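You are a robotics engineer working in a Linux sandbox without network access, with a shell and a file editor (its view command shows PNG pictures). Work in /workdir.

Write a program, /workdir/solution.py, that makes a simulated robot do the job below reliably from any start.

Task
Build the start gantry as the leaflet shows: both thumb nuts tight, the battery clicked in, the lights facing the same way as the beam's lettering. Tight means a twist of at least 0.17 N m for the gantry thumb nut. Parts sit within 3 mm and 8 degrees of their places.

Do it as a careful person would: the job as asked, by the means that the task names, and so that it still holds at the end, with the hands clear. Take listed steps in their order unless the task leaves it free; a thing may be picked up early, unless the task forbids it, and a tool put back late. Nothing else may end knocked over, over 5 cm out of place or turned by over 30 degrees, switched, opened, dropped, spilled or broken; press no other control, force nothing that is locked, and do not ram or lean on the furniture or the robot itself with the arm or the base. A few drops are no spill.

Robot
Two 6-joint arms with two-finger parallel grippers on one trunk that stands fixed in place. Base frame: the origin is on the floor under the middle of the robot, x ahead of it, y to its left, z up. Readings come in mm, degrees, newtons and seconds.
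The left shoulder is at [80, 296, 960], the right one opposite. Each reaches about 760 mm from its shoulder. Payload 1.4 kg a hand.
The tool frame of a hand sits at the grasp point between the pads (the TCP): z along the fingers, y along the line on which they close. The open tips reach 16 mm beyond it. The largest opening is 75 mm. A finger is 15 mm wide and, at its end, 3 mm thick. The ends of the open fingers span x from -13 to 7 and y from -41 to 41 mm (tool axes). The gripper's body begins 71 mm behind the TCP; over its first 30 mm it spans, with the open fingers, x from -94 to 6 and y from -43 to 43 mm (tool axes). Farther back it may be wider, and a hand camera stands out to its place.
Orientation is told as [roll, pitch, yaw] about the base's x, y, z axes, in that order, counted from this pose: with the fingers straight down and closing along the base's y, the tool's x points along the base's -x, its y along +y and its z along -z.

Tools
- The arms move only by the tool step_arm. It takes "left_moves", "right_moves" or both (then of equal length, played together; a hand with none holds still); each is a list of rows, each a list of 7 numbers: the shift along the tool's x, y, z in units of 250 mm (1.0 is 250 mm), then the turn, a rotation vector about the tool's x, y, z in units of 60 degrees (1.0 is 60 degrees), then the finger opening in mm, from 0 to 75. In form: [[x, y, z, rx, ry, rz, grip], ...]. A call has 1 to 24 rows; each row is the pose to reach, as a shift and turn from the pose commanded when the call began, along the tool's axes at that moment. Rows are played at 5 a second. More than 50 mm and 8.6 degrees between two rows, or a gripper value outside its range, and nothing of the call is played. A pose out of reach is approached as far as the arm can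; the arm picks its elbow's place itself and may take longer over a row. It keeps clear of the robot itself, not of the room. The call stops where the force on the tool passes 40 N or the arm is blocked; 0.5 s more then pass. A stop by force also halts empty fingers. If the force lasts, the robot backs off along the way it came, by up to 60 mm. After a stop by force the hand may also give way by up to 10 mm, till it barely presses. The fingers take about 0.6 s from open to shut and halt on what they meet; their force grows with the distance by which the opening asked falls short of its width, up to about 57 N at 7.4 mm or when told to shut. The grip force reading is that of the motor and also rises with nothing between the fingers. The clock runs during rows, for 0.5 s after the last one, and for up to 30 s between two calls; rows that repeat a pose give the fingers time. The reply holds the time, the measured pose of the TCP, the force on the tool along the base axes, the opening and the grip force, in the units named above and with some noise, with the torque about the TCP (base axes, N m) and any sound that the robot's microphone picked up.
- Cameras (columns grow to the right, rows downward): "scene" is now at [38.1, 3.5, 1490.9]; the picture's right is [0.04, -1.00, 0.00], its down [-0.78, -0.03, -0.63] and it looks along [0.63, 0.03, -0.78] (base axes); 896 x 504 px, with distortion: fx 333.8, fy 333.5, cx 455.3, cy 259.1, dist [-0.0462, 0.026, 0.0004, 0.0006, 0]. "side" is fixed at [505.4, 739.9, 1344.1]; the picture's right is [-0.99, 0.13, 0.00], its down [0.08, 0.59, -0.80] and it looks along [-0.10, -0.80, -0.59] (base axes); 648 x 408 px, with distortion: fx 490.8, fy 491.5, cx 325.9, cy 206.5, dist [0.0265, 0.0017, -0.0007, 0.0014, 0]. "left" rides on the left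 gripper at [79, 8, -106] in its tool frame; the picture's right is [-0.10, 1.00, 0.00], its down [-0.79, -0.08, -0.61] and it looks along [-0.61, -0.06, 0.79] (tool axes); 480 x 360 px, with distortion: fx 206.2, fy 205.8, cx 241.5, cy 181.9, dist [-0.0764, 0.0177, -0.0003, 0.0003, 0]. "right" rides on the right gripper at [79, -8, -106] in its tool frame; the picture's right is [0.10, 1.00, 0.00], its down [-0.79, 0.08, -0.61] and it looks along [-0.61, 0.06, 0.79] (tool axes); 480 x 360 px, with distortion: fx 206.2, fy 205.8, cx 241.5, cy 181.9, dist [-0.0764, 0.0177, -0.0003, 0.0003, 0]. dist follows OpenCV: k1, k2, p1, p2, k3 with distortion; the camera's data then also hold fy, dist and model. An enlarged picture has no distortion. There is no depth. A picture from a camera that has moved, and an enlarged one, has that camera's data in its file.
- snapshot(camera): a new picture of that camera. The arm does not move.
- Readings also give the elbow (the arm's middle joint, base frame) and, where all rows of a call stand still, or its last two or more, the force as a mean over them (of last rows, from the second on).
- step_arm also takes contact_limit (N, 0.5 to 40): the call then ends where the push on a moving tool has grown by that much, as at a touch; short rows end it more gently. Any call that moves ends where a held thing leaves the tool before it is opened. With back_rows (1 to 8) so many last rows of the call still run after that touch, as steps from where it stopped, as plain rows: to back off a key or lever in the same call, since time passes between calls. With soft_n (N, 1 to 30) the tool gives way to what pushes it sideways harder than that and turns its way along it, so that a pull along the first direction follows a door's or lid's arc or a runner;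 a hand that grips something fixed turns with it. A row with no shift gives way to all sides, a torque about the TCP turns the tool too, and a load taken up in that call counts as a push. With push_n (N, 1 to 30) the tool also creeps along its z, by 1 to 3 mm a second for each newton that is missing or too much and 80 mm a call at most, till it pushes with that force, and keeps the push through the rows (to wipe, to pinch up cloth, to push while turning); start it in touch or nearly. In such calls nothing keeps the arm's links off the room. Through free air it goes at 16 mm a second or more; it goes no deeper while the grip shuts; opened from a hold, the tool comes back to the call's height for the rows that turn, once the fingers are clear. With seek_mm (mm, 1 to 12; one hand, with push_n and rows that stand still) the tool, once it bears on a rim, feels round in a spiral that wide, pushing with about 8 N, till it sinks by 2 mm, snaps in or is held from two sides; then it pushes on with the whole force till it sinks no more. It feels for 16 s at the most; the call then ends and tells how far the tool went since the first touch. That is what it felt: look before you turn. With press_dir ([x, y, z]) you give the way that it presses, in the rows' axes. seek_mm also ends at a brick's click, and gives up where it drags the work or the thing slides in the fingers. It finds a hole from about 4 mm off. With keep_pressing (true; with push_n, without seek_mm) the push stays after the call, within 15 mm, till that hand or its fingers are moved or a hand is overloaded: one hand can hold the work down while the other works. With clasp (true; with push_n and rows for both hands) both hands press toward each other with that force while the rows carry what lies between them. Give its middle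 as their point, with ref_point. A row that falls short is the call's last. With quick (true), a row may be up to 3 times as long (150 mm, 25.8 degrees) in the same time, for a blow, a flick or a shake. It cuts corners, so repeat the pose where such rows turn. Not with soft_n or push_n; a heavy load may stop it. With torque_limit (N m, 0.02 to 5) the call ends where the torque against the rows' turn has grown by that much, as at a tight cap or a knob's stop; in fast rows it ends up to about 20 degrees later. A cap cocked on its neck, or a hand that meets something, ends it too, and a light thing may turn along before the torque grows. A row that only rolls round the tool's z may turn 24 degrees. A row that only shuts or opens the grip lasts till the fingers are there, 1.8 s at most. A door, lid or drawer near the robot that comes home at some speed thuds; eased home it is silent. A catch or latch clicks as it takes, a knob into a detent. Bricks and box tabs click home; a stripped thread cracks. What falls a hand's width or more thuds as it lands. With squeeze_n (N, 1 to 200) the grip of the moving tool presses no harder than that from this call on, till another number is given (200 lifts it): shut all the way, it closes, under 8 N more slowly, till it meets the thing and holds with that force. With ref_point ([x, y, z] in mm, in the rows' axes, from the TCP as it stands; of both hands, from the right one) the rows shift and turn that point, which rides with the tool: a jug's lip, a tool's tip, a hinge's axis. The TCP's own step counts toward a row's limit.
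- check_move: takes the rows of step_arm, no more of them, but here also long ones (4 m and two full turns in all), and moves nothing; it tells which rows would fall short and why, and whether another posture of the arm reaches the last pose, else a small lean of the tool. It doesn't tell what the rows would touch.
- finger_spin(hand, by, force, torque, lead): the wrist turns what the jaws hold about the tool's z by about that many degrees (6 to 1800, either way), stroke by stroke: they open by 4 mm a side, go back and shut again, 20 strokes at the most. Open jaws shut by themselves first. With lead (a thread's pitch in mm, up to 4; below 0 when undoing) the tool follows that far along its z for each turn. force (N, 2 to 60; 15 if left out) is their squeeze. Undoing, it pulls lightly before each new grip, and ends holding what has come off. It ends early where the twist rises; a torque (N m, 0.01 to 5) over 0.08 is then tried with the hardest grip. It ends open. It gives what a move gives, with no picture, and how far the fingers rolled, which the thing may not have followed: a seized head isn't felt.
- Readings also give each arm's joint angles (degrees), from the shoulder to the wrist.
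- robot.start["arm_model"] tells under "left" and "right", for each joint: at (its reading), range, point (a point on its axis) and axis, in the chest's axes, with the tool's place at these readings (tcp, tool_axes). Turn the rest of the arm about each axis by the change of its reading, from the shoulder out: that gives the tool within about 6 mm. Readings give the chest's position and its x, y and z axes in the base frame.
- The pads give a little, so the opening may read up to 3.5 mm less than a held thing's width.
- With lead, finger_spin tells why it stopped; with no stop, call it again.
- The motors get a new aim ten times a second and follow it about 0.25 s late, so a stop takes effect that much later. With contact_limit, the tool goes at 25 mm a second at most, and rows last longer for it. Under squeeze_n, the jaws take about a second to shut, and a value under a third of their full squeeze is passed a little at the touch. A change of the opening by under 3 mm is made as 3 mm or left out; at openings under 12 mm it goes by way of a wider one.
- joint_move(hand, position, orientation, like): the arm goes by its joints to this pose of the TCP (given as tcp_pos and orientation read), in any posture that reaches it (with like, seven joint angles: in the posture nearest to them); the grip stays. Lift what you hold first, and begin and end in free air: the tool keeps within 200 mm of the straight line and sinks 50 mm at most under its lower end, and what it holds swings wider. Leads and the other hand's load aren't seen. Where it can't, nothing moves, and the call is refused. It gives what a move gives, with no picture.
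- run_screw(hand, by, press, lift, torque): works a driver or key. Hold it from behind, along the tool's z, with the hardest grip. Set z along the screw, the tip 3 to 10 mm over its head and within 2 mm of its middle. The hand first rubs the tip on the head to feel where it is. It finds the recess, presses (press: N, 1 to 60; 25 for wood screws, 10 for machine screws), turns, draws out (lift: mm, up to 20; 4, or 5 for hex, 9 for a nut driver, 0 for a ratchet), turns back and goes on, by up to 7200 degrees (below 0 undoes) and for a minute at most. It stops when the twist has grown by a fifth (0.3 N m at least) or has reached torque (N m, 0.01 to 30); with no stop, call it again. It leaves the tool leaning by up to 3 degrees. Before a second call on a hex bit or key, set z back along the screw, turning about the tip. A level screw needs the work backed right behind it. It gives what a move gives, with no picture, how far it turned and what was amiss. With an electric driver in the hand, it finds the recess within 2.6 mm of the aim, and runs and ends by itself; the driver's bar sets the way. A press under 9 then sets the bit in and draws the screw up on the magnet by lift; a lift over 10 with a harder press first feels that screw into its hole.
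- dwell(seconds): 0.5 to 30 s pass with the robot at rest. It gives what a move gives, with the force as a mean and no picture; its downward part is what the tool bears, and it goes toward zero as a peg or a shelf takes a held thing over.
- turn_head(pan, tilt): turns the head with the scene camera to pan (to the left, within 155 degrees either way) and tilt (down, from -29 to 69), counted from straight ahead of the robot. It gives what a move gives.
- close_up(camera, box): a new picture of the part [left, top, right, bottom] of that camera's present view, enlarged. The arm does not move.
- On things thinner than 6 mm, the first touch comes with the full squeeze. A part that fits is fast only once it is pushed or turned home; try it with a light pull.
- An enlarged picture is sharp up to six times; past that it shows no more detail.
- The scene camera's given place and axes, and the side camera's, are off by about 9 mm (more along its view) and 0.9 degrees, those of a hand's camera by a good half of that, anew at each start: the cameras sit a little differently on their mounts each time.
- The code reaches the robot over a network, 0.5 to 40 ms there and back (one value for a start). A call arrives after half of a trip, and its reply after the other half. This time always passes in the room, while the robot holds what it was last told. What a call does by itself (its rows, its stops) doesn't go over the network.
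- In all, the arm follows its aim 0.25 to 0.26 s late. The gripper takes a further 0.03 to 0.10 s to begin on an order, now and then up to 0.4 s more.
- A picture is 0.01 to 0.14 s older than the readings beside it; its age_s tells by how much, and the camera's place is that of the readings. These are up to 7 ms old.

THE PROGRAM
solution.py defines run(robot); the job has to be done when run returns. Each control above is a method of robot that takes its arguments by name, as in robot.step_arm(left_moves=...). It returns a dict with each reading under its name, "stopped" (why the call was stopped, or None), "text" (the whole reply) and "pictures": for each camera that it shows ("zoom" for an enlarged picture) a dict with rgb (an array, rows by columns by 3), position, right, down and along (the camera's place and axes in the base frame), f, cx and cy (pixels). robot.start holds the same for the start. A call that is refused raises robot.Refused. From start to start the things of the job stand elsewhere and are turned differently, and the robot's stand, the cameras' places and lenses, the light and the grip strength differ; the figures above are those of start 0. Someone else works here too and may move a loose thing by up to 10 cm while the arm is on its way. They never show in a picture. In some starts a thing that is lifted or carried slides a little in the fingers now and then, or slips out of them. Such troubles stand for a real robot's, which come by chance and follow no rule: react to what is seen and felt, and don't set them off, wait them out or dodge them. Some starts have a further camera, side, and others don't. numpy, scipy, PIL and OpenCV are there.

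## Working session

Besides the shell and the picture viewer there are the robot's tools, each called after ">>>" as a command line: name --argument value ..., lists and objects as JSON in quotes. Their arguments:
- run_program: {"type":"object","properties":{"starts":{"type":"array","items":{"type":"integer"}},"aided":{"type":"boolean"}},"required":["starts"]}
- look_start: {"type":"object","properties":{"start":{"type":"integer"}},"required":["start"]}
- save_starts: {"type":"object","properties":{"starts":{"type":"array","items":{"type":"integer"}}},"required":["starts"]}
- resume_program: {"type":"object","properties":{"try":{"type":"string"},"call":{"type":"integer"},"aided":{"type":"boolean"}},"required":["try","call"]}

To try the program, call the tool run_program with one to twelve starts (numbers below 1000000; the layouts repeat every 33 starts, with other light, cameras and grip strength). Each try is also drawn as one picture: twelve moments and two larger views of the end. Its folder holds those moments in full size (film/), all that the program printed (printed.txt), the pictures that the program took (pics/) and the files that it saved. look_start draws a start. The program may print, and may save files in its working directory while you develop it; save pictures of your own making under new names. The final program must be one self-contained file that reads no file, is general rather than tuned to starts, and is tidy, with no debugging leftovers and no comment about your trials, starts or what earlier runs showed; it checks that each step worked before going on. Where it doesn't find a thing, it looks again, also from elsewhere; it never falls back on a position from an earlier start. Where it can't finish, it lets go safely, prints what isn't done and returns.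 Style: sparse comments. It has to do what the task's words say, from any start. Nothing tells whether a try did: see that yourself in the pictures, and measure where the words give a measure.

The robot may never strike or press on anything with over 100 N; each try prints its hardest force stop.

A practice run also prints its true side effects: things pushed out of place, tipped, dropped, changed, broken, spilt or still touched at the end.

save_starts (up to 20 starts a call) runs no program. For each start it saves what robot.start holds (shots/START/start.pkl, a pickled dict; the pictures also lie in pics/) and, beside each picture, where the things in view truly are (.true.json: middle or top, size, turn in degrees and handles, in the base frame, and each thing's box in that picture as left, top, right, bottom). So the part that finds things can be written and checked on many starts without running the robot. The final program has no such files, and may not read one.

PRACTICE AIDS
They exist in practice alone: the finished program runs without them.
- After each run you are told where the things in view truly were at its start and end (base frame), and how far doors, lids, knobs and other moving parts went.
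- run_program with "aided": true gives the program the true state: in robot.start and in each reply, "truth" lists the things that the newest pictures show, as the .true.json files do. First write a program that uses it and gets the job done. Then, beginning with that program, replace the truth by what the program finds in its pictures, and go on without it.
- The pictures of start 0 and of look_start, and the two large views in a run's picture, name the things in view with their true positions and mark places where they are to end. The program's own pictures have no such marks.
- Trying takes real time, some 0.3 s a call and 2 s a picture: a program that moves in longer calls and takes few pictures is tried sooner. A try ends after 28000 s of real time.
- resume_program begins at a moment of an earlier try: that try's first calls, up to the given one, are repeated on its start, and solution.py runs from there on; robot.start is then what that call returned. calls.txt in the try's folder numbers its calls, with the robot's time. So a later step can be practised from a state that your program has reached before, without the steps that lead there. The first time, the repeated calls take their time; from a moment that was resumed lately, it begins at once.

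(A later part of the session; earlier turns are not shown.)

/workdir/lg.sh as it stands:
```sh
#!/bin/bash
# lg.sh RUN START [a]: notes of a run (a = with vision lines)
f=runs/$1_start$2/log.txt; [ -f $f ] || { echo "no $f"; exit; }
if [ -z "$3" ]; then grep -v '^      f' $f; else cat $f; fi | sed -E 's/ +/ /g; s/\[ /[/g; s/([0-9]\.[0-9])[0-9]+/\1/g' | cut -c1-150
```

```bash
cd /workdir; cat src/g_plan.py; cat dev.py | head -40
```

```text
# ---------------------------------------------------------------- room to move

FINGER = np.array([(16, -4.65, 2.7), (2.4, -16.9, 5.15), (-11, -29.7, 7.6), (-45, -56, 21.7), (-62, -80, 25)])
BODY = np.array([(-44, 0, z, 33) for z in (-110, -140, -170)] + [(90, 0, -118, 24), (60, 0, -125, 14), (35, 0, -128, 14),
                                                                  (10, 0, -130, 14)], float)
LIMBS = ((1, (0, 0, 264), 50), (2, (80, 0, 50), 45), (2, (160, 0, 60), 42), (3, (0, 0, 0), 45), (3, (35, 0, 55), 38),
         (3, (74, 0, 20), 38), (3, (74, 0, 68), 36))


@functools.lru_cache(32)
def hand_balls(width):
    """Balls that fill the hand, as x, y, z and radius in the tool's frame; the fingers' come first."""
    balls = []
    for z, n in ((14.6, 3), (8.5, 3), (2.4, 4), (-4, 4), (-11, 4), (-21, 4), (-32, 4), (-45, 3)):
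        back, thick = (np.interp(z, FINGER[::-1, 0], FINGER[::-1, k]) for k in (1, 2))
        balls += [(x, side * (width + thick) / 2, z, thick / 2) for side in (1, -1)
                  for x in np.linspace(back + thick / 2, 6.5 - thick / 2, n)]
    half = max(43, width / 2 + 25) - 16
    balls += [(x, y, -81, 20) for x in np.linspace(-76, -11, 4) for y in np.linspace(-half, half, 4)]
    return np.vstack([balls, BODY])


FINGER_BALLS = 58


def arm_balls(hand, q, width, load=np.zeros((0, 4))):
    """The middles and radii of the balls that fill an arm and its load, for one set of joint angles or for many."""
    frames, own = links(hand, q), np.vstack([hand_balls(round(width)), load])
    P = own[:, :3] @ frames[6][..., :3, :3].swapaxes(-1, -2) + frames[6][..., None, :3, 3]
    limbs = np.stack([frames[j][..., :3, :3] @ np.array(p, float) + frames[j][..., :3, 3] for j, p, _ in LIMBS], -2)
    return np.concatenate([P, limbs], -2), np.r_[own[:, 3], [r for _, _, r in LIMBS]]


class Balls:
    """An arm without its fingers, as something that hides things."""

    def __init__(self, hand, q, width):
        P, radii = (a[FINGER_BALLS:] for a in arm_balls(hand, q, width))
        self.P, self.radii = P, radii + 6
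        self.centre = (P.min(0) + P.max(0)) / 2
        self.reach = np.linalg.norm(P - self.centre, axis=1).max() + 50

    def hides(self, points, eye):
        rays, d = points - eye, self.P - eye
        lengths = (rays ** 2).sum(1)[:, None]
        along = rays @ d.T
        t = np.clip(along / lengths, 0, 1)
        return ((d ** 2).sum(1) - 2 * t * along + t * t * lengths < self.radii ** 2).any(1)


ROBOT_BLOCKS = [(tf((-75, 0, 446)), np.array([225, 400, 447.0])), (tf((-20, 0, 1250)), np.array([90, 110, 360.0]))]


def block_distance(P, T, half):
    d = abs((P - T[:3, 3]) @ T[:3, :3]) - half
    d, inside = np.maximum(d, 0), np.minimum(np.maximum(np.maximum(d[..., 0], d[..., 1]), d[..., 2]), 0)
    return np.sqrt(np.einsum('...i,...i', d, d)) + inside


def shape_balls(shape, T):
    """Balls that hold a shape's blocks, in the frame in which it has the pose T."""
    balls = []
    for B, half in shape.blocks:
        pitch = max(np.sort(half)[1], 6) if np.sort(half)[0] > 4 else 6
        counts = np.maximum(np.round(half / pitch), 1).astype(int)
        cells = itertools.product(*(((np.arange(n) + 0.5) / n * 2 - 1) * h for n, h in zip(counts, half)))
        balls += [np.r_[apply(T @ B, p), 0.8 * np.linalg.norm(half / counts)] for p in cells]
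    return np.array(balls)


class World:
    """What one arm has to keep clear of, in the robot's frame."""

    def __init__(self, eyes, hand, layout, other_q=None):
        belief, other = eyes.belief, eyes.arms[OTHER[hand]]
        self.hand, self.back = hand, inv(belief.pose('robot'))
        self.table = self.back @ belief.pose('table')
        self.other = arm_balls(other.hand, other.q if other_q is None else other_q, other.width)
        self.things = []
        for name, T in layout:
            shape, T = eyes.shape(name), self.back @ T
            corners = apply(T, shape.corners)
            self.things.append((corners.min(0), corners.max(0), 5 * (name == 'leaflet'),
                                [(T @ B, half) for B, half in shape.blocks]))

    def clearance(self, q, width, load=np.zeros((0, 4)), enough=25):
        """For each set of joint angles, the millimetres to spare; the fingers need least and may go near the table."""
        P, radii = arm_balls(self.hand, q, width, load)
        radii = radii + np.r_[[0] * FINGER_BALLS, [4] * (len(radii) - FINGER_BALLS - len(LIMBS) - len(load)),
                              [0] * len(load), [8] * len(LIMBS)]
        x, y, z = np.moveaxis((P - self.table[:3, 3]) @ self.table[:3, :3], -1, 0)
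        z = z - radii
        z[:, :FINGER_BALLS] = np.minimum(5 * z[:, :FINGER_BALLS] - 6, z[:, :FINGER_BALLS] + 6)
        spare = np.minimum(np.minimum(np.minimum(-x, y) - radii - 5, z), enough).ravel()
        P, radii = P.reshape(-1, 3), np.tile(radii, len(q))
        x, y, z, span = *P.T, radii + enough
        robot = [((-300, -400, 0), (150, 400, 1600), 8, ROBOT_BLOCKS)]
        for lo, hi, margin, blocks in self.things + robot:
            near = np.nonzero((z - span < hi[2]) & (x - span < hi[0]) & (x + span > lo[0]) & (y - span < hi[1])
                              & (y + span > lo[1]))[0]
            for T, half in blocks if len(near) else ():
                spare[near] = np.minimum(spare[near], block_distance(P[near], T, half) - radii[near] - margin)
        Q, sizes = self.other
        near = np.nonzero((y - span < Q[:, 1].max() + 70) & (y + span > Q[:, 1].min() - 70))[0]
        if len(near):
            spare[near] = np.minimum(spare[near], (cdist(P[near], Q[::2]) - sizes[::2]).min(1) - radii[near] - 20)
        return spare.reshape(len(q), -1).min(1)

    def cost(self, poses, width, rise=30, firm=False, rough=False, slack=0):
        """What it costs to hold the tool at each pose, to back out of it and to rise from it; infinite if it can't.

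        In a firm pose the wrist can bear a hard push down. A rough answer goes by the joints alone."""
        poses = self.back @ poses
        cost, left = np.zeros(len(poses)), np.nonzero(poses[:, 2, 2] < 0.3)[0]
        moves = [(0, 0), (40, 0), (0, rise), (20, 0), (0, rise / 3), (0, rise * 2 / 3)]
        joints, spare, angles = np.full(len(poses), 99.0), np.full(len(poses), 12.0), []
        for back, up in moves[:1 if rough else 6 if rise > 50 else 4]:
            angles.append(np.zeros((len(poses), 6)))
            angles[-1][left] = ik(self.hand, backed_off(raised(poses[left], up), back))
            joints[left] = np.minimum(joints[left], room(angles[-1][left]) - 5 * rough + min(slack, 3))
            left = left[joints[left] > 2.5]
        if firm:
            cost[left] = wrist_lever(self.hand, angles[0][left]) / (60 + 6 * slack)
            left = left[cost[left] < 1]
        for q in angles if not rough else ():
            if len(left):
                spare[left] = np.minimum(spare[left], self.clearance(q[left], width, enough=12) + slack)
                left = left[spare[left] > 0.8]
        total = np.full(len(poses), np.inf)
        total[left] = cost[left] + 5 / (joints[left] - 1) + 3 / spare[left] + 0.5 * (1 + poses[left, 2, 2])
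        return total

    def route(self, start, end, width, load=np.zeros((0, 4))):
        """Joint angles to pass on a clear way between two postures; a narrow way only where there is no wide one."""
        for margin in (20, 11, 5):
            path = self.explore(start, end, width, load, margin)
            if path:
                return path
        raise Trouble(f'no clear way was found for the {self.hand} arm')

    def explore(self, start, end, width, load, margin):
        ends = self.clearance(np.array([start, end]), width, load)
        places = fk(self.hand, np.array([start, end]))[:, :3, 3]

        def shortfall(q):
            away = cdist(fk(self.hand, q)[:, :3, 3], places) + 60 * cdist(q, [start, end])
            needed = (ends - 1.5 - 0.1 * abs(ends) + 0.007 * margin * away).min(1)
            return np.minimum(needed, margin) - self.clearance(q, width, load)

        def length(a, b):
            return abs(b - a) @ JOINT_ARMS

        def clear(a, b):
            return shortfall(np.linspace(a, b, 3 + int(length(a, b) / 22))[1:]).max() <= 0

        def exits(q):
            T = fk(self.hand, q)
            vias = ik(self.hand, np.array([raised(backed_off(T, back), up) for back, up in EXITS]))
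            return [[q]] + [[q, via] for via in vias[room(vias) > 0] if clear(q, via)]

        if clear(start, end):
            return [end]
        trees = [exits(start), exits(end)]
        for a, b in sorted(itertools.product(*trees), key=lambda pair: len(pair[0]) + len(pair[1]))[1:]:
            if clear(a[-1], b[-1]):
                return a[1:] + b[::-1]
        random = np.random.default_rng(margin)
        for spread in np.geomspace(0.12, 0.9, 14):
            share = random.uniform(-0.1, 1.1, (40, 1)).clip(0, 1)
            vias = start + share * (end - start) + spread * (random.normal(size=(40, 6)) * (0.5, 0.5, 0.6, 1, 0.7, 0.8)
                                                             - (0, 0.5, 0.3, -0.6, 0, 0))
            vias = vias[room(vias) > 1]
            vias = vias[shortfall(vias) <= -2] if len(vias) else vias
            for via in sorted(vias, key=lambda via: length(start, via) + length(via, end))[:10]:
                joined = []
                for tree in trees:
                    nearest = sorted(tree[1:], key=lambda path: length(path[-1], via))[:2]
                    path = next((path for path in tree[:1] + nearest if clear(path[-1], via)), None)
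                    if path:
                        joined.append(path)
                        tree.append(path + [via])
                if len(joined) == 2:
                    return joined[0][1:] + [via] + joined[1][::-1]
        return None


EXITS = ((0, 50), (50, 0), (40, 40), (0, 110))
JOINT_ARMS = np.array([450, 450, 400, 250, 170, 110.0])


# ---------------------------------------------------------------- grasps

OPENING = 14
ANGLES = [quarter + angle for quarter in range(0, 360, 90) for angle in (0, 15, 30, 38, 45, 52, 60, 75)]
TIPS = np.array([(6.5, 0, 16), (-4.65, 0, 16), (-16.9, 0, 2.4)])
PAD = np.array([(x, 0, z) for z in np.arange(-13, 16, 2.0) for x in np.arange(-29.5, 6, 2.0)
                if x > np.interp(z, FINGER[::-1, 0], FINGER[::-1, 1])])


class Grasps:
    """The ways to pinch a thing: the tool's pose in its frame, the width between the fingers, and a cost."""

    def __init__(self, thing):
        found = []
        for axis, low, high, points in thing.pinches:
            width, flat = high[axis] - low[axis] + 2, [k for k in range(3) if k != axis]
            low, high = np.array(low)[flat], np.array(high)[flat]

            def area(G):
                on = apply(G, PAD)[:, flat]
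                return 4 * np.clip(np.minimum(on - low, high - on).min(1) / 2 + 0.5, 0, 1).sum()

            signs = (1,) if thing.twins[:, axis, axis].min() < -0.99 else (1, -1)
            for sign, angle in itertools.product(signs, ANGLES):
                y, z = sign * np.eye(3)[axis], -np.eye(3)[flat[1]]
                R = np.c_[np.cross(y, z), y, z] @ ry(angle * RAD)
                poses = [backed_off(tf(point, R), depth) @ tf((max(0, 2.5 - 0.3 * depth), 0, 0))
                         for point in points for depth in (11, 7, 2, -5)]
                if not points and R[2, 2] < 0.1:
                    floor = 2.3 - (TIPS @ R.T)[:, 2].min()
                    poses = [max((tf((x, 0, floor), R) for x in range(-14, 15)), key=lambda G: area(G) - G[:3, 2] @ G[:3, 3])]
                found += [(G, width, 90 / min(area(G), 320)) for G in poses
                          if area(G) >= 45 + 15 * bool(points) and self.fits(thing.shape, G, width)]
        self.poses, self.widths, self.costs = (np.array(a) for a in zip(*found))

    @staticmethod
    def fits(shape, G, width):
        for opening, back, least in ((0, 0, -0.5), (OPENING, 0, 2), (OPENING, 15, 2), (OPENING, 30, 2)):
            balls = hand_balls(round(width + opening))
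            P = apply(backed_off(G, back), balls[:, :3])
            radii = balls[:, 3] + 4 * (np.arange(len(balls)) >= FINGER_BALLS)
            if min((block_distance(P, T, half) - radii).min() for T, half in shape.blocks) < least:
                return False
        return True

    def table(self, world, poses, only=None, **needs):
        """The cost of each grasp on the thing at each of these poses."""
        cost = np.full((len(poses), len(self.poses)), np.inf)
        for width in np.unique(self.widths):
            which = np.nonzero((self.widths == width) & (True if only is None else only))[0]
            tools = (np.array(poses)[:, None] @ self.poses[which]).reshape(-1, 4, 4)
            cost[:, which] = world.cost(tools, width + OPENING, **needs).reshape(len(poses), -1)
        return cost

    def shun(self, G, cost):
        """Makes the grasps that are turned like this one dearer."""
        self.costs = self.costs + cost * ((self.poses[:, :3, :3] * G[:3, :3]).sum((1, 2)) > 2.85)

    def above_table(self, T):
        """Which grasps keep the hand above the table."""
        balls = hand_balls(40)
        tools, radii = T @ self.poses, balls[:, 3] + 3.5 * (np.arange(len(balls)) >= FINGER_BALLS)
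        return (tools[:, 2, :3] @ balls[:, :3].T + tools[:, 2, 3:] - radii).min(1) > TABLE + 1.3


def on_beam(T):
    return T[2, 3] > TABLE + TOWER


def plan(worlds, thing, grasps, start, goals, needs, rests, now=None):
    """The first move that leads to a goal: hand, grasp, the twin that it takes, and where to put the thing down first.

    `rests` gives the poses in which it may be put down, by tilt. With the worlds as they are `now`, a first move is
    made in those, and has to end on the table."""
    twins = start @ thing.twins
    picks = {hand: grasps.table(world, twins) + grasps.costs for hand, world in (now or worlds).items()}
    first = np.array([picks[hand].min(0) for hand in worlds])
    last = np.array([grasps.table(world, goals, **needs).min(0) for world in worlds.values()])
    if not (np.isfinite(first).any() and np.isfinite(last).any()):
        return None

    def move(cost, stop):
        h, g = np.unravel_index(cost.argmin(), cost.shape)
        hand = list(worlds)[h]
        return Move(hand, g, thing.twins[picks[hand][:, g].argmin()], stop, cost.min())

    best = move(first + last + (np.inf if now else 0), None)
    if best.cost < first.min() + last.min() + REGRASP:
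        return best
    stops, extra, costs = [], [], []
    for poses, tippy in rests():
        twins = poses[:, None] @ thing.twins
        rough = [[grasps.table(world, twins[:, k], only=grasps.above_table(twins[0, k]), rough=True)
                  for k in range(len(thing.twins))] for world in worlds.values()]
        stops, extra, costs = stops + list(poses), extra + list(tippy), costs + [np.min(rough, axis=1)]
    if not stops:
        return best if np.isfinite(best.cost) else None
    costs, extra, checked = np.concatenate(costs, axis=1), np.array(extra) + REGRASP, set()
    barred = np.array([np.inf if now and on_beam(T) else 0 for T in stops])
    for _ in range(250):
        onward = last
        for _ in range(3):
            then = (costs + (onward + grasps.costs)[:, None]).min((0, 2)) + extra
            onward = np.minimum(last, (costs + then[:, None]).min(1))
        total = costs + first[:, None] + (then + barred)[:, None]
        if total.min() >= best.cost:
            break
        chain = [total.min((0, 2)).argmin()]
        for _ in range(3):
            h, g = np.unravel_index((costs[:, chain[-1]] + onward + grasps.costs).argmin(), last.shape)
            chain += [(costs[h, :, g] + then).argmin()] * int(onward[h, g] < last[h, g])
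        if checked.issuperset(chain):
            return move(total[:, chain[0]], stops[chain[0]])
        for k in set(chain) - checked:
            costs[:, k] = [grasps.table(world, stops[k] @ thing.twins).min(0) for world in worlds.values()]
        checked.update(chain)
        globals().get('DBG', []).append((round(total.min(), 1), chain))  #D
    return best if np.isfinite(best.cost) else None


REGRASP = 2.0
Move = collections.namedtuple('Move', 'hand grasp twin stop cost')
import pickle,glob,os,sys,json,time
DIM={}
def D(n,v): return DIM.setdefault(n,v)
for f in sorted(glob.glob('/workdir/src/*.py')): exec(compile(open(f).read(),f,'exec'))
from ld import load
from mont import mont
np.set_printoptions(precision=2,suppress=True,linewidth=200)
def campose(c):
    U,_,V=np.linalg.svd(np.array([c['right'],c['down'],c['along']]).T);return tf(c['position'],U@V)
def mkview(r,pose=None):
    c=dict(r['cam']);c['rgb']=cv2.imread(r['file'])[...,::-1].copy()
    if 'dist' in c:
        K=np.array([[c['f'],0,c['cx']],[0,c['fy'],c['cy']],[0,0,1]]);K2=K.copy();K2[1,1]=c['f'];c['rgb']=cv2.undistort(c['rgb'],K,np.array(c['dist'],float),None,K2)
    return View(c,campose(c) if pose is None else pose,(195,158,104))
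def draw(view,items,up=1,blockers=(),crop=None):
    im=np.clip(view.image[...,::-1],0,255).astype(np.uint8).copy()
    if up!=1: im=cv2.resize(im,None,fx=up,fy=up,interpolation=cv2.INTER_CUBIC)
    al=[]
    for shape,T in items:
        e=seen_edges(view,shape,T,blockers,.5)
        if e is None: continue
        b=edge_terms(view,e,T,.2)[3]
        for (u,v),k in zip((e['uv']+.5)*up-.5,b): cv2.circle(im,(int(u*16),int(v*16)),14,(0,255,0) if k>.5 else (255,0,255),-1,cv2.LINE_AA,4)
        al.append(e['uv']*up)
    if crop and al:
        al=np.vstack(al);c=(al.min(0)+al.max(0))/2;x=int(np.clip(c[0]-crop[0]/2,0,max(0,im.shape[1]-crop[0])));y=int(np.clip(c[1]-crop[1]/2,0,max(0,im.shape[0]-crop[1])));im=im[y:y+crop[1],x:x+crop[0]]
    return im
def shapes():
    return {'gantry base':base_shape(),'gantry beam':beam_shape(),'truss tower':tower_shape(),'gantry thumb nut':nut_shape(),'block battery':battery_shape(),'red start light':light_shape(RED),'yellow start light':light_shape(YELLOW),'green start light':light_shape(GREEN),'chequered flag':flag_shape()}
def nearest_truth(r,th,name):
    v=campose(r['cam']);c=r['cam'];best=None
    for t in th:
        if t['name']==name:
            d=(t['centre']-v[:3,3])@v[:3,:3];e=np.hypot(d[0]/d[2]*c['f']+c['cx']-(448 if c['position'][2]>1400 else 240),d[1]/d[2]*c['f']+c['cy']-(252 if c['position'][2]>1400 else 180))
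            if best is None or e<best[0]: best=(e,t)
    return best[1]
SC=np.array([1,1,1,RAD,RAD,RAD])
def spread(a,b): return np.linalg.inv(variance(a,b))
def dimfit(obs,keys,iters=4,widths=(1.2,.8,.5,.3,.2,.2),prior=1.0):
    """obs: list of dicts(views=[(view,maker)],T,belief,expected); makers build shapes from DIM."""
```

```bash
cd /workdir; ./lg.sh 027 72 | awk '$1>=1310' | cut -c1-120 | head -150
```

```text
 1315 [1067] == red light: right cost 1.5 tilt 15 stop None
 1332 [1080] width 22.1 of 23 force 60.2
 1344 [1098] aligned 1 [-0.0 -0.2 14.1 0.4 0.0 -0.2] way [0.1 0.1] sd [0.1 0.2 0.2 0.5 0.1 0.1]
 1346 [1099] sunk [-0.5 0.1 4.1 1.1 0.8 -0.1]
 1346 [1103] seen [-0.2 0.1 4.2 1.1 0.9 -0.1]
 1346 [1103] felt [-0.0 0.1 4.0 1.1 0.9 -0.1]
 1348 [1108] pressed [-0.2 0.1 0.3 1.2 1.2 -0.1]
 1353 [1116] seated ['right camera', 'scene camera'] [0.1 0.0 0.1 0.4 0.1 0.7]
 1353 [1117] == green light: right cost 1.4 tilt 30 stop None
 1365 [1127] width 23.0 of 24 force 60.0
 1372 [1133] witness merit 0.8 of 2 from [46.0 227.4 58.9]
 1383 [1148] aligned 1 [0.2 -0.1 14.4 0.8 0.0 -0.4 ] way [0.0 0.1] sd [0.1 0.1 0.1 0.1 0.2 0.2]
 1385 [1149] sunk [-0.1 0.4 7.0 1.2 0.7 -0.3]
 1386 [1150] wiggled [0.0 1.2 2.2 1.5 1.0 -0.4]
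 1386 [1154] seen [-0.2 0.3 2.2 1.5 1. -0.5]
 1386 [1154] felt [-0.2 0.0 2.0 1.5 0.9 -0.5]
 1388 [1159] pressed [-0.1 0.1 1.9 1.4 0.9 -0.7]
 1394 [1165] pressed [-0.1 0.1 0.7 1.5 0.6 -1.7]
 1400 [1173] seated ['right camera', 'left camera'] [0.1 -0.0 0.3 0.0 -0.0 -1.7]
 1400 [1174] == yellow light: right cost 1.6 tilt 30 stop None
 1417 [1186] width 22.1 of 23 force 60.1
 1424 [1192] witness merit 0.8 of 5 from [-109.6 200.0 60.1]
 1439 [1219] aligned 3 [0.3 -0.2 15.0 -0.1 -0.8 -0.3] way [0.1 0.1] sd [0.1 0.2 0.1 0.3 0.1 0.1]
 1441 [1220] sunk [-1.3 0.4 5.3 0.6 0.1 -0.4]
 1441 [1224] seen [-1.2 0.2 5.2 0.5 0.1 -0.4]
 1441 [1224] felt [-0.1 0.2 4.4 0.5 0.0 -0.4]
 1443 [1229] pressed [-0.6 0.6 0.4 0.5 0.4 -0.2 ]
 1448 [1237] seated ['right camera', 'left camera'] [0.0 -0.0 0.4 -0.6 0.1 -0.0]
 1448 [1238] == flag: left cost 7.8 tilt 45 stop [341.4 142.4 871.4]
 1470 [1254] width 17.1 of 18 force 59.6
 1482 [1261] witness merit 0.9 of 20 from [-168.8 -129.1 99.0]
 1502 [1288] aligned 2 [0.0 -1.0 15.8 0.0 -0.1 0.5] way [0.2 -0. ] sd [0.3 0.2 0.1 0.1 0.1 0.1]
 1504 [1289] sunk [0.0 0.9 2.8 2.2 -0.1 0.5 ]
 1504 [1293] seen [0.2 0.7 3.2 2.1 -0.1 0.5]
 1504 [1293] felt [0.2 0.4 2.9 2.1 -0.1 0.5 ]
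 1506 [1298] pressed [1.1 -0.1 2.9 1.9 -0.4 0.5]
 1512 [1304] pressed [1.0 -0.1 2.6 1.3 -0.4 0.0]
 1519 [1310] pressed [1.0 -0.0 2.4 0.8 -0.4 -0.4]
 1526 [1324] aligned 1 [-0.1 -0.5 14.0 0.2 -0.0 0.2] way [0.2 -0. ] sd [0.3 0.2 0.1 0.1 0.1 0.1]
 1528 [1325] sunk [-0.2 1.0 2.8 2.1 0.0 0.2]
 1528 [1329] seen [-0.0 0.9 3.3 2.0 0.0 0.3]
 1528 [1329] felt [0.0 0.5 3.4 2.0 0.0 0.3 ]
 1530 [1334] pressed [0.7 -0.0 3.0 1.7 -0.2 0.3]
 1536 [1340] pressed [0.8 -0.1 2.8 1.2 -0.2 -0.1]
 1543 [1346] pressed [0.9 -0.1 2.6 0.8 -0.3 -0.5]
 1553 [1366] aligned 2 [-0.4 -1.0 16.1 -0.0 0.1 0.1] way [0.2 -0. ] sd [0.2 0.2 0.1 0.1 0.1 0.1]
 1554 [1367] sunk [-1.6 1.0 9.9 1.8 1.0 0.3]
 1559 [1368] wiggled [0.8 0.5 3.3 1.8 -0.1 0.1]
 1559 [1372] seen [0.9 0.5 3.1 1.8 -0.1 0.1]
 1559 [1372] felt [0.5 0.4 1.9 1.8 -0.1 0.1]
 1561 [1377] pressed [1.6 -0.2 2.8 1.5 -0.4 0.1]
 1568 [1383] pressed [1.6 -0.3 2.6 1.0 -0.4 -0.3 ]
 1574 [1389] pressed [1.5 -0.3 2.5 0.6 -0.4 -0.6]
 1582 [1403] aligned 1 [0.7 -1.0 14.2 0.0 -0.3 0.1] way [0.2 0. ] sd [0.3 0.2 0.1 0.1 0.1 0.1]
 1583 [1404] sunk [0.6 0.7 3.0 1.8 -0.2 0.1]
 1583 [1408] seen [0.6 0.8 3.1 1.8 -0.2 0.2]
 1583 [1408] felt [0.5 0.6 2.1 1.8 -0.2 0.2 ]
 1585 [1413] pressed [1.3 -0.1 2.7 1.6 -0.4 0.2]
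 1592 [1419] pressed [1.5 -0.2 2.4 1.1 -0.5 -0.1]
 1599 [1425] pressed [1.6 -0.2 2.3 0.7 -0.5 -0.5]
 1606 [1439] aligned 1 [-0.2 0.8 14.3 0.2 0.0 -0.3 ] way [0.2 0. ] sd [0.3 0.2 0.1 0.1 0.1 0.1]
 1608 [1440] sunk [-2.5 1.9 10.4 1.7 1.6 -0.0]
 1613 [1441] wiggled [0.5 0.7 3.2 1.4 0.1 -0.3 ]
 1613 [1445] seen [0.8 0.8 3.3 1.3 0.2 -0.2]
 1613 [1445] felt [0.5 0.6 2.1 1.3 0.2 -0.2]
 1614 [1450] pressed [1.5 0.0 3.0 1.1 -0.0 -0.2]
 1621 [1456] pressed [1.6 -0.1 2.8 0.7 -0.0 -0.6 ]
 1628 [1462] pressed [1.4 -0.2 2.8 0.5 -0.1 -0.7]
 1632 [1465] TROUBLE the flag did not go in
 1649 [1478] put down at height -1.8 off [-3.0 1.6 -1.9 0.5 0.7 -0.1]
 1653 [1483] == flag: left cost 8.1 tilt 45 stop [340.1 142.9 871.0]
 1672 [1499] width 17.1 of 18 force 59.9
 1687 [1507] witness merit 0.9 of 20 from [-168.5 -129.2 98.9]
 1698 [1521] aligned 1 [0.1 -0.7 14.6 0.6 0.0 -0.1] way [0.2 0. ] sd [0.3 0.3 0.1 0.1 0.1 0.1]
 1700 [1522] sunk [0.2 1.2 3.3 2.6 0.0 -0.1]
 1700 [1526] seen [0.3 1.0 3.6 2.5 0.1 -0.0]
 1700 [1526] felt [0.3 0.7 3.1 2.5 0.2 -0.1]
 1702 [1531] pressed [0.9 0.0 3.3 2.3 0.0 -0.0]
 1708 [1537] pressed [1.0 -0.1 3.0 1.8 -0.0 -0.5]
 1715 [1543] pressed [1.0 -0.0 2.9 1.4 -0.0 -1. ]
 1723 [1558] aligned 1 [0.1 -0.5 15.0 0.3 0.1 0.2] way [0.2 0. ] sd [0.3 0.2 0.1 0.1 0.1 0.1]
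 1725 [1559] sunk [0. 1.2 3.3 2.3 0.2 0.3]
 1725 [1563] seen [-0.0 1.0 3.5 2.2 0.2 0.3]
 1725 [1563] felt [0.1 0.7 3.6 2.2 0.2 0.3]
 1726 [1568] pressed [0.7 -0.0 3.2 1.9 0. 0.3]
 1733 [1574] pressed [0.8 -0.1 2.8 1.4 0.0 -0.1]
 1740 [1580] pressed [0.8 -0.2 2.7 0.9 0.0 -0.5]
 1748 [1595] aligned 1 [-0.5 -0.5 15.0 0.0 0.3 -0.0] way [0.2 0. ] sd [0.3 0.2 0.1 0.1 0.1 0.1]
 1750 [1596] sunk [-1.7 1.2 9.7 1.9 1.5 0.2]
 1754 [1597] wiggled [0.1 0.9 3.6 1.8 0.6 -0.1]
 1754 [1601] seen [0.5 1. 3.6 1.7 0.6 -0.0]
 1754 [1601] felt [0.3 0.7 2.8 1.7 0.6 -0.0]
 1756 [1606] pressed [1.2 0.2 3.3 1.5 0.3 -0.0]
 1763 [1612] pressed [1.1 -0.1 3.1 1.0 0.3 -0.4]
 1770 [1618] pressed [1.3 -0.1 2.9 0.7 0.2 -0.7]
 1776 [1631] aligned 1 [0.8 -1.4 14.4 -0.5 -0.3 -0.2] way [0.2 0. ] sd [0.3 0.2 0.1 0.1 0.1 0.1]
 1778 [1632] sunk [0.7 0.8 2.7 1.5 -0.2 -0.2]
 1778 [1636] seen [0.7 0.8 2.9 1.4 -0.1 -0.1]
 1778 [1636] felt [0.5 0.6 1.7 1.4 -0.1 -0.2]
 1779 [1641] pressed [1.3 -0.1 2.5 1.2 -0.3 -0.2]
 1786 [1647] pressed [1.4 -0.1 2.3 0.8 -0.3 -0.6]
 1793 [1653] pressed [1.3 -0.1 2.3 0.6 -0.3 -0.7]
 1800 [1667] aligned 1 [-0.1 0.3 15.0 0.3 0.0 -0.1] way [0.2 0. ] sd [0.3 0.2 0.1 0.1 0.1 0.1]
 1802 [1668] sunk [-1.9 1.9 10.3 1.9 1.3 0.1]
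 1806 [1669] wiggled [-0. 0.7 3.5 1.7 0.5 -0.1]
 1806 [1673] seen [0.4 0.8 3.4 1.7 0.5 -0.1 ]
 1806 [1673] felt [0.3 0.6 2.8 1.7 0.5 -0.1]
 1808 [1678] pressed [1.5 0.0 3.2 1.5 0.2 -0.0]
 1815 [1684] pressed [1.1 0.1 3.0 1.0 0.2 -0.5]
 1822 [1690] pressed [1.1 0.0 2.9 0.7 0.2 -0.8]
 1826 [1693] TROUBLE the flag did not go in
 1843 [1706] put down at height -1.3 off [-3.7 -0.4 -1.3 0.4 0.5 -0.3]
 1847 [1711] == flag: left cost 8.4 tilt 45 stop [340.2 142.9 870.9]
 1866 [1727] width 17.1 of 18 force 60.4
 1881 [1735] witness merit 0.9 of 20 from [-168.4 -129.2 98.9]
 1899 [1760] aligned 2 [-0.0 -0.7 15.0 0.2 -0.6 0.4] way [0.2 -0. ] sd [0.3 0.3 0.1 0.1 0.1 0.1]
 1901 [1761] sunk [-0.0 1.3 2.4 2.4 -0.6 0.4]
 1901 [1765] seen [-0.0 1.3 2.6 2.3 -0.6 0.5]
 1901 [1765] felt [0.1 0.8 2.6 2.2 -0.6 0.5]
 1903 [1770] pressed [0.7 0.2 2.1 2.0 -0.8 0.6]
 1909 [1776] pressed [0.7 0.1 1.9 1.8 -0.8 0.2]
 1916 [1782] pressed [0.7 0.0 1.8 1.3 -0.8 -0.2]
 1922 [1795] aligned 1 [-0.0 -0.9 15.0 -0.2 -0.4 -0.2] way [0.2 -0. ] sd [0.3 0.2 0.1 0.1 0.1 0.1]
 1924 [1796] sunk [-1.7 0.9 10.0 1.6 1.0 0.1]
 1929 [1797] wiggled [-0.0 0.9 3.7 2.0 0.7 -0.0]
 1929 [1801] seen [0.4 0.9 3.5 2.0 0.6 0.0]
 1929 [1801] felt [0.3 0.6 2.9 1.9 0.6 0.0]
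 1931 [1806] pressed [1.0 0.3 3.2 1.8 0.4 0.0]
 1938 [1812] pressed [1.0 0.2 3.1 1.3 0.3 -0.3]
 1944 [1818] pressed [1.0 0.1 3.0 1.0 0.4 -0.6]
 1951 [1832] aligned 1 [-0.5 -0.6 14.2 0.3 0.4 0.1] way [0.2 0. ] sd [0.3 0.2 0.1 0.1 0.1 0.1]
 1953 [1833] sunk [-1.9 1.2 9.8 2.2 1.9 0.5]
 1958 [1834] wiggled [-0.1 0.8 4.2 2.3 1.3 0.3 ]
 1958 [1838] seen [0.4 0.9 4.3 2.2 1.4 0.3]
 1958 [1838] felt [0.3 0.6 3.6 2.2 1.4 0.3]
 1960 [1843] pressed [1.3 0.1 4.0 2.0 1.1 0.3]
 1966 [1849] pressed [1.2 0.1 3.9 1.5 1.2 0.0]
 1973 [1855] pressed [1.3 0.0 3.8 1.1 1.1 -0.3]
 1979 [1868] aligned 1 [0.9 -1.3 14.5 0.2 -0.2 0.4] way [0.2 0. ] sd [0.3 0.2 0.1 0.1 0.1 0.1]
 1981 [1869] sunk [0.8 0.9 2.9 2.3 -0.1 0.4]
 1981 [1873] seen [0.6 0.8 3.1 2.2 -0.1 0.4]
 1981 [1873] felt [0.5 0.6 2.1 2.2 -0.0 0.4]
 1983 [1878] pressed [1.2 0.2 2.8 2.1 -0.3 0.4]
 1990 [1884] pressed [1.2 0.0 2.6 1.5 -0.2 0.0]
 1996 [1890] pressed [1.2 0. 2.4 1.2 -0.3 -0.2]
 2004 [1908] aligned 2 [-0.1 0.7 13.7 0.1 0.1 -0.4] way [0.2 0. ] sd [0.2 0.2 0.1 0.1 0.1 0.1]
 2006 [1909] sunk [-1.9 1.3 10.1 1.7 1.6 -0.0]
 2010 [1910] wiggled [-0.3 0.6 3.9 1.7 0.8 -0.2]
 2010 [1914] seen [0.3 0.8 3.8 1.7 0.9 -0.2]
 2010 [1914] felt [0.2 0.6 3.2 1.7 0.9 -0.2]
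```

```bash
cd /workdir; ./lg.sh 027 72 | awk '$1>=2010' | grep -vE 'pressed|seen|felt|wiggled|sunk' | cut -c1-120 | head -60; cat mt.py; ./lg.sh 027 72 a | awk '$1>=1506 && $1<=1520' | head -20
```

```text
 2030 [1934] TROUBLE the flag did not go in
 2047 [1947] put down at height -0.7 off [-4. 0.9 -0.8 0.6 0.8 -0.1]
 2051 [1952] == flag: left cost 8.5 tilt 15 stop [340.1 143.5 870.8]
 2073 [1969] width 17.1 of 18 force 59.7
 2085 [1976] witness merit 1.0 of 20 from [-168.4 -129.3 98.9]
 2132 [2020] aligned 3 [3.5 -4.2 36.9 2.5 4.2 2.7] way [0.2 0.0] sd [0.2 0.2 0.2 0.1 0.1 0.1]
 2184 [2070] aligned 3 [4.5 -3.7 34.0 1.9 3.7 2.5] way [0.2 0.0] sd [0.2 0.2 0.2 0.1 0.2 0.1]
 2236 [2120] aligned 3 [7.1 -2.9 31.4 1.8 3.2 2.5] way [0.2 0.0] sd [0.4 0.3 0.3 0.1 0.2 0.1]
 2288 [2170] aligned 3 [7.1 -4.6 31.7 1.8 3.6 2.7] way [0.2 0.0] sd [0.3 0.3 0.3 0.1 0.2 0.1]
 2340 [2220] aligned 3 [6.8 -3.2 31.6 1.6 3.4 2.7] way [0.2 0.0] sd [0.3 0.3 0.3 0.1 0.1 0.1]
 2351 [2230] TROUBLE the flag did not go in
 2369 [2243] put down at height -1.3 off [-3.0 0.7 -1.3 -0.1 0.6 0.0]
 2373 [2248] == flag: left cost 9.9 tilt 45 stop [342.8 138.0 871.3]
 2394 [2264] width 16.9 of 18 force 60.2
 2404 [2271] witness merit 0.9 of 21 from [-168.3 -129.2 98.8]
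 2418 [2287] aligned 1 [0.2 -0.4 14.8 -0.2 -0.5 -0.2] way [0.2 -0. ] sd [0.4 0.3 0.1 0.1 0.2 0.1]
 2427 [2305] seated ['left camera', 'right camera'] [0.0 0.1 0.2 0.1 0.0 -0.2 ]
 2427 [2306] == flag: left cost 1.8 tilt 29 stop None
 2447 [2319] width 17.2 of 18 force 60.3
 2454 [2325] witness merit 0.9 of 3 from [-168.3 -129.2 98.7]
 2468 [2346] aligned 2 [0.1 -0.6 14.5 0.0 -1.1 -0.1] way [0.2 -0.0] sd [0.1 0.6 0.3 0.7 0.1 0.4]
 2479 [2364] seated ['left camera', 'right camera'] [0.4 0.2 0.2 -0.0 -0.4 2.1]
 2491 [2370] seated ['scene camera'] [1.2 0.2 -0.1 0.3 -2.0 2.0]
 2491 [2372] seated ['scene camera'] [-0. 0.1 -0.3 0.5 -0.1 -0.7 ]
 2491 [2374] seated ['scene camera'] [0.1 0.2 -0.3 0.6 0.0 0.0]
 2491 [2376] seated ['scene camera'] [0.2 -0.0 -0.7 -0.0 -0.1 0.3]
"""mt.py RUN k1 k2 ... : montage of trace pictures, each scaled to 480 wide"""
import sys,glob,cv2,numpy as np
d='runs/%s_start%s'%tuple(sys.argv[1].split(':'))
ims=[]
for k in sys.argv[2:]:
    f=glob.glob(f'{d}/f{int(k):03d}_*')[0] if k.isdigit() else f'{d}/{k}'
    im=cv2.imread(f);s=480/im.shape[1];im=cv2.resize(im,None,fx=s,fy=s,interpolation=cv2.INTER_AREA)
    o=np.zeros((360,480,3),np.uint8);o[:im.shape[0]]=im[:360];cv2.putText(o,k[-20:],(2,354),0,.5,(0,255,255),1);ims.append(o)
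c=min(len(ims),3 if len(ims)!=4 else 2)
while len(ims)%c: ims.append(np.zeros_like(ims[0]))
cv2.imwrite('v/m.png',np.vstack([np.hstack(ims[i:i+c]) for i in range(0,len(ims),c)]))
 1506 [1298] pressed [1.1 -0.1 2.9 1.9 -0.4 0.5]
 1512 [1304] pressed [1.0 -0.1 2.6 1.3 -0.4 0.0]
 1519 [1310] pressed [1.0 -0.0 2.4 0.8 -0.4 -0.4]
```

```bash
cd /workdir; grep -n "def flag_shape" -A22 src/b_shapes.py; grep -n "def all_things" -B14 -A50 src/b_shapes.py; head -30 src/b_shapes.py
```

```text
219:def flag_shape():
220-    s = Shape(1.0, 2.0)
221-    p = D('peg', 5.0)
222-    s.box(-p, p, -p, p, 0, PEG, WHITE, radius=D('pegr', 0.5))
223-    s.box(-D('fw', 9), D('fw', 9), -D('fw', 9), D('fw', 9), D('f0', PEG), D('f1', 34.0), WHITE, radius=D('fr', 1.5))
224-    s.prism(ring(D('poler', 1.5), 8), D('f1', 34.0), D('pole1', 88), ANY)
225-    x0, x1, z0, z1 = D('cx0', 1.2), D('cx1', 37.3), D('cz0', 59), D('cz1', 86)
226-    s.box(x0, x1, -0.4, 0.4, z0, z1, WHITE, edges=False)
227-    for F, sign in ((FRONT, 1), (BACK, -1)):
228-        for i, j in itertools.product(range(4), range(3)):
229-            a, b = sorted(sign * (x0 + (x1 - x0) * k / 4) for k in (i, i + 1))
230-            s.mark(rectangle(a, b, z0 + (z1 - z0) * j / 3, z0 + (z1 - z0) * (j + 1) / 3), 0.4, ANY, F)
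231-    return s.done()
232-
233-
234-def hand_shape(width):
235-    """The fingers at this opening and the gripper's body, in the tool's frame."""
236-    s = Shape(1.0, 4.0)
237-    stations = ((-62, -80, 1, 25), (-45, D('b3', -56.2), D('i3', 2.4), D('t3', 21.7)), (D('z2', -11.1), D('b2', -29.7), D('i2', 1.0), D('t2', 7.55)),
238-                (D('z1', 2.4), D('b1', -16.9), D('i1', 0.12), D('t1', 5.15)), (16, D('b0', -4.65), D('i0', 0.13), D('t0', 2.7)))
239-    for side in (1, -1):
240-        rings = [lifted(rectangle(back, 6.5, *sorted(side * (width / 2 + np.array(faces)))), z)
241-                 for z, back, *faces in stations]


# ---------------------------------------------------------------- the parts' shapes

ANY, RED, YELLOW, GREEN, ORANGE, BLUE, GREY, DARK, GLOSSY, WHITE, TEAL, WOOD, SHADE, CHEQUER = range(14)


def ring(radius, n=24, centre=(0, 0)):
    a = np.arange(n) * 2 * math.pi / n
    return np.c_[np.cos(a), np.sin(a)] * radius + centre


def rectangle(x0, x1, y0, y1):
    return np.array([(x0, y0), (x1, y0), (x1, y1), (x0, y1)], float)


def sides(outline):
    """Start, vector and outward normal of each side of an anticlockwise outline."""
    d = np.roll(outline, -1, 0) - outline
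    return outline, d, unit(np.c_[d[:, 1], -d[:, 0]])


def lifted(xy, z):
    xy = np.atleast_2d(xy)
    return np.c_[xy, np.full(len(xy), float(z))]


class Shape:
    """Convex solids and painted marks, sampled along their edges and over their skin; true within `rough` mm.
```

```bash
cd /workdir; ls runs/027_start72 | head -30; ls runs/027_start72 | wc -l; ls runs/027_start72/pics | wc -l; ls runs/027_start72/pics | sed -n '1,6p'; sed -n 242,274p src/b_shapes.py; grep -n "BATTERY_X\|FLAG_X\|PEG\b" src/b_shapes.py | head -12; ls exp; cat exp/e11.py
```

```text
calls.txt
ck0000_get_ready.pkl
ck0053_make_room.pkl
ck0296_steptower1.pkl
ck0378_steptower2.pkl
ck0454_stepbeam.pkl
ck0511_stepnut1.pkl
ck0706_stepnut2.pkl
ck0910_stepbattery.pkl
ck1065_stepredlight.pkl
ck1115_stepgreenlight.pkl
ck1172_stepyellowlight.pkl
ck1236_stepflag.pkl
ck2363_stand_down.pkl
ck2367_stepredlight.pkl
ck2369_stepgreenlight.pkl
ck2371_stepyellowlight.pkl
ck2373_stepflag.pkl
ck2375_stand_down.pkl
f001_table.jpg
f002_leaflet.jpg
f003_base.jpg
f004_beam.jpg
f005_rack.jpg
f006_battery.jpg
f007_flag.jpg
f008_flag.jpg
f009_flag.jpg
f010_flag.jpg
f011_redlight.jpg
1126
2302
000_left.json
000_left.png
000_right.json
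000_right.png
000_scene.json
000_scene.png
        for k in range(4):
            s.loft(rings[k], rings[k + 1], DARK, edges=k > 0, capped=k == 3)
    s.box(-94, 12, -width / 2 - 26, width / 2 + 26, -95, -54, ANY, edges=False)
    return s.done()


def leaflet_shape():
    """A tent of two leaning sheets, from the middle of its front foot; only that foot stands out from the wall."""
    s = Shape(4.0, 10.0)
    front, w = tf(R=rx(-D('lean', 17) * RAD)), D('leafw', 210)
    for F in (front, tf((0, 160, 0), rz(math.pi)) @ front):
        s.box(-w, w, 0, 0.4, 0, 300, ANY, F=F, edges=False)
    for strip in ((-w, w, 0, 12), (-w, 12 - w, 0, 90), (w - 12, w, 0, 90)):
        s.mark(rectangle(*strip), 0, WHITE, front @ FRONT, edges=False)
    s.rim(rectangle(-w, w, 0, 90), (0, 1, 3), WHITE, front @ FRONT)
    return s.done()


def rack_shape():
    s = Shape(1.5, 4.0)
    s.box(-D('rackl', 104.7), D('rackl', 104.7), -D('rackw', 18), D('rackw', 18), 0, D('rackh', 16), ANY)
    for x in (-1.5, -0.5, 0.5, 1.5):
        s.mark(rectangle(-D('rackq', 5.6), D('rackq', 5.6), -D('rackq', 5.6), D('rackq', 5.6)) + (x * D('rackp', 52), 0), D('rackh', 16), SHADE)
    return s.done()


def table_shape():
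    """The table's top, from its far right corner."""
    s = Shape(8.0, 40.0)
    top = rectangle(-TABLE_DEPTH, 0, 0, TABLE_WIDTH)
    s.prism(top, -0.4, 0, WOOD, edges=False)
    s.rim(top, (0, 1, 2), WOOD, tf())
    return s.done()
143:FLAG_X, BATTERY_X, PEG = D('flagx', 72.0), D('batx', -72.0), 12.0
212:    s.box(-p, p, -p, p, 0, PEG, colour, radius=D('pegr', 0.5))
213:    s.box(-D('lw', 12), D('lw', 12), -D('ld', 10), D('ld', 10), D('l0', PEG), D('l1', 40), colour, radius=D('lr', 2.0))
222:    s.box(-p, p, -p, p, 0, PEG, WHITE, radius=D('pegr', 0.5))
223:    s.box(-D('fw', 9), D('fw', 9), -D('fw', 9), D('fw', 9), D('f0', PEG), D('f1', 34.0), WHITE, radius=D('fr', 1.5))
base.py
devtools.py
e1.py
e10.py
e11.py
e12.py
e13.py
e14.py
e2.py
e3.py
e4.py
e5.py
e6.py
e7.py
e8.py
e9.py
kin.py

_run, _Builder = run, Builder
class TimeUp(BaseException): pass
_add = Log.add
def _capped(s, n, k, r):
    _add(s, n, k, r)
    if s.t > 2700: raise TimeUp
Log.add = _capped
def run(robot):
    r = Log(robot); t0 = time.process_time()
    try: _run(r)
    except TimeUp: print('TIME CAP')
    except Exception: print(traceback.format_exc()[-600:])
    r.save(); print('t', round(r.t), 'cpu', round(time.process_time() - t0))
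```

```bash
cd /workdir; ./lg.sh 027 72 a | awk '($1>=1506 && $1<=1512) || /^ f/' | grep -n "" | awk -F: '/ 1506 /{p=1} p{print; if(++n>12) exit}' | cut -c1-160; ./lg.sh 027 72 a | grep -B6 -m1 '^ 2132'| cut -c1-160
```

```text
533: 1506 [1298] pressed [1.1 -0.1 2.9 1.9 -0.4 0.5]
534: f533 1302 t1512 left beam b0.4 c-0.4 L303 [0.8 0.3 -0.5 0.1 0. 0.4]
535: f534 1302 t1512 left flag b0.8 c0.7 L327 [-0.1 0.1 -0.8 0.1 -0. -0. ]
536: f535 1304 t1512 right beam b0.7 c0.8 L786 [0.1 0. -0.1 -0. -0. -0. ]
537: f536 1304 t1512 right flag b0.8 c0.1 L484 [-0.6 -0.9 0.4 -0.5 0.1 0.1]
538: 1512 [1304] pressed [1.0 -0.1 2.6 1.3 -0.4 0.0]
539: f537 1308 t1519 left beam b0.4 c-0.3 L304 [0.8 0.2 -0.4 0.1 0. 0.3]
540: f538 1308 t1519 left flag b0.8 c0.7 L327 [-0. 0.1 -0.7 0.3 -0. -0. ]
541: f539 1310 t1519 right beam b0.7 c0.8 L788 [0.1 0. -0.1 -0. 0. -0. ]
542: f540 1310 t1519 right flag b0.8 c0.3 L488 [-0.5 -0.6 0.4 -0.4 0.1 0.2]
543: f541 1315 t1523 left beam b0.5 c-0.0 L326 [-0. -0. 0. 0. 0. 0.2]
544: f542 1315 t1523 left flag b0.8 c0.7 L327 [0. 0. -0.6 0.2 -0. -0. ]
545: f543 1317 t1523 right beam b0.7 c0.8 L818 [-0.3 0. 0.1 0. 0. 0.1]
 f935 2004 t2113 right beam b0.7 c0.8 L843 [-0.1 -0.2 0.1 0. 0. -0. ]
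 f936 2004 t2113 right flag b0.7 c-0.6 L514 [0.3 0.3 0.2 -0.1 0.1 0.3]
 f937 2012 t2122 left beam b0.5 c0.9 L240 [0.1 -0. 0.1 0. 0. 0.1]
 f938 2012 t2122 left flag b0.8 c0.0 L500 [-0. -0.2 -0.1 0.1 -0. -0.1]
 f939 2014 t2122 right beam b0.7 c0.8 L844 [-0.1 -0.3 0.1 0. 0. -0. ]
 f940 2014 t2122 right flag b0.7 c-0.5 L515 [0.4 0.4 0.1 -0.1 0. 0.3]
 2132 [2020] aligned 3 [3.5 -4.2 36.9 2.5 4.2 2.7] way [0.2 0.0] sd [0.2 0.2 0.2 0.1 0.1 0.1]
```

```bash
cd /workdir; python3 mt.py 027:72 533 534 535 536 938 940
```

```text
(no output)
```

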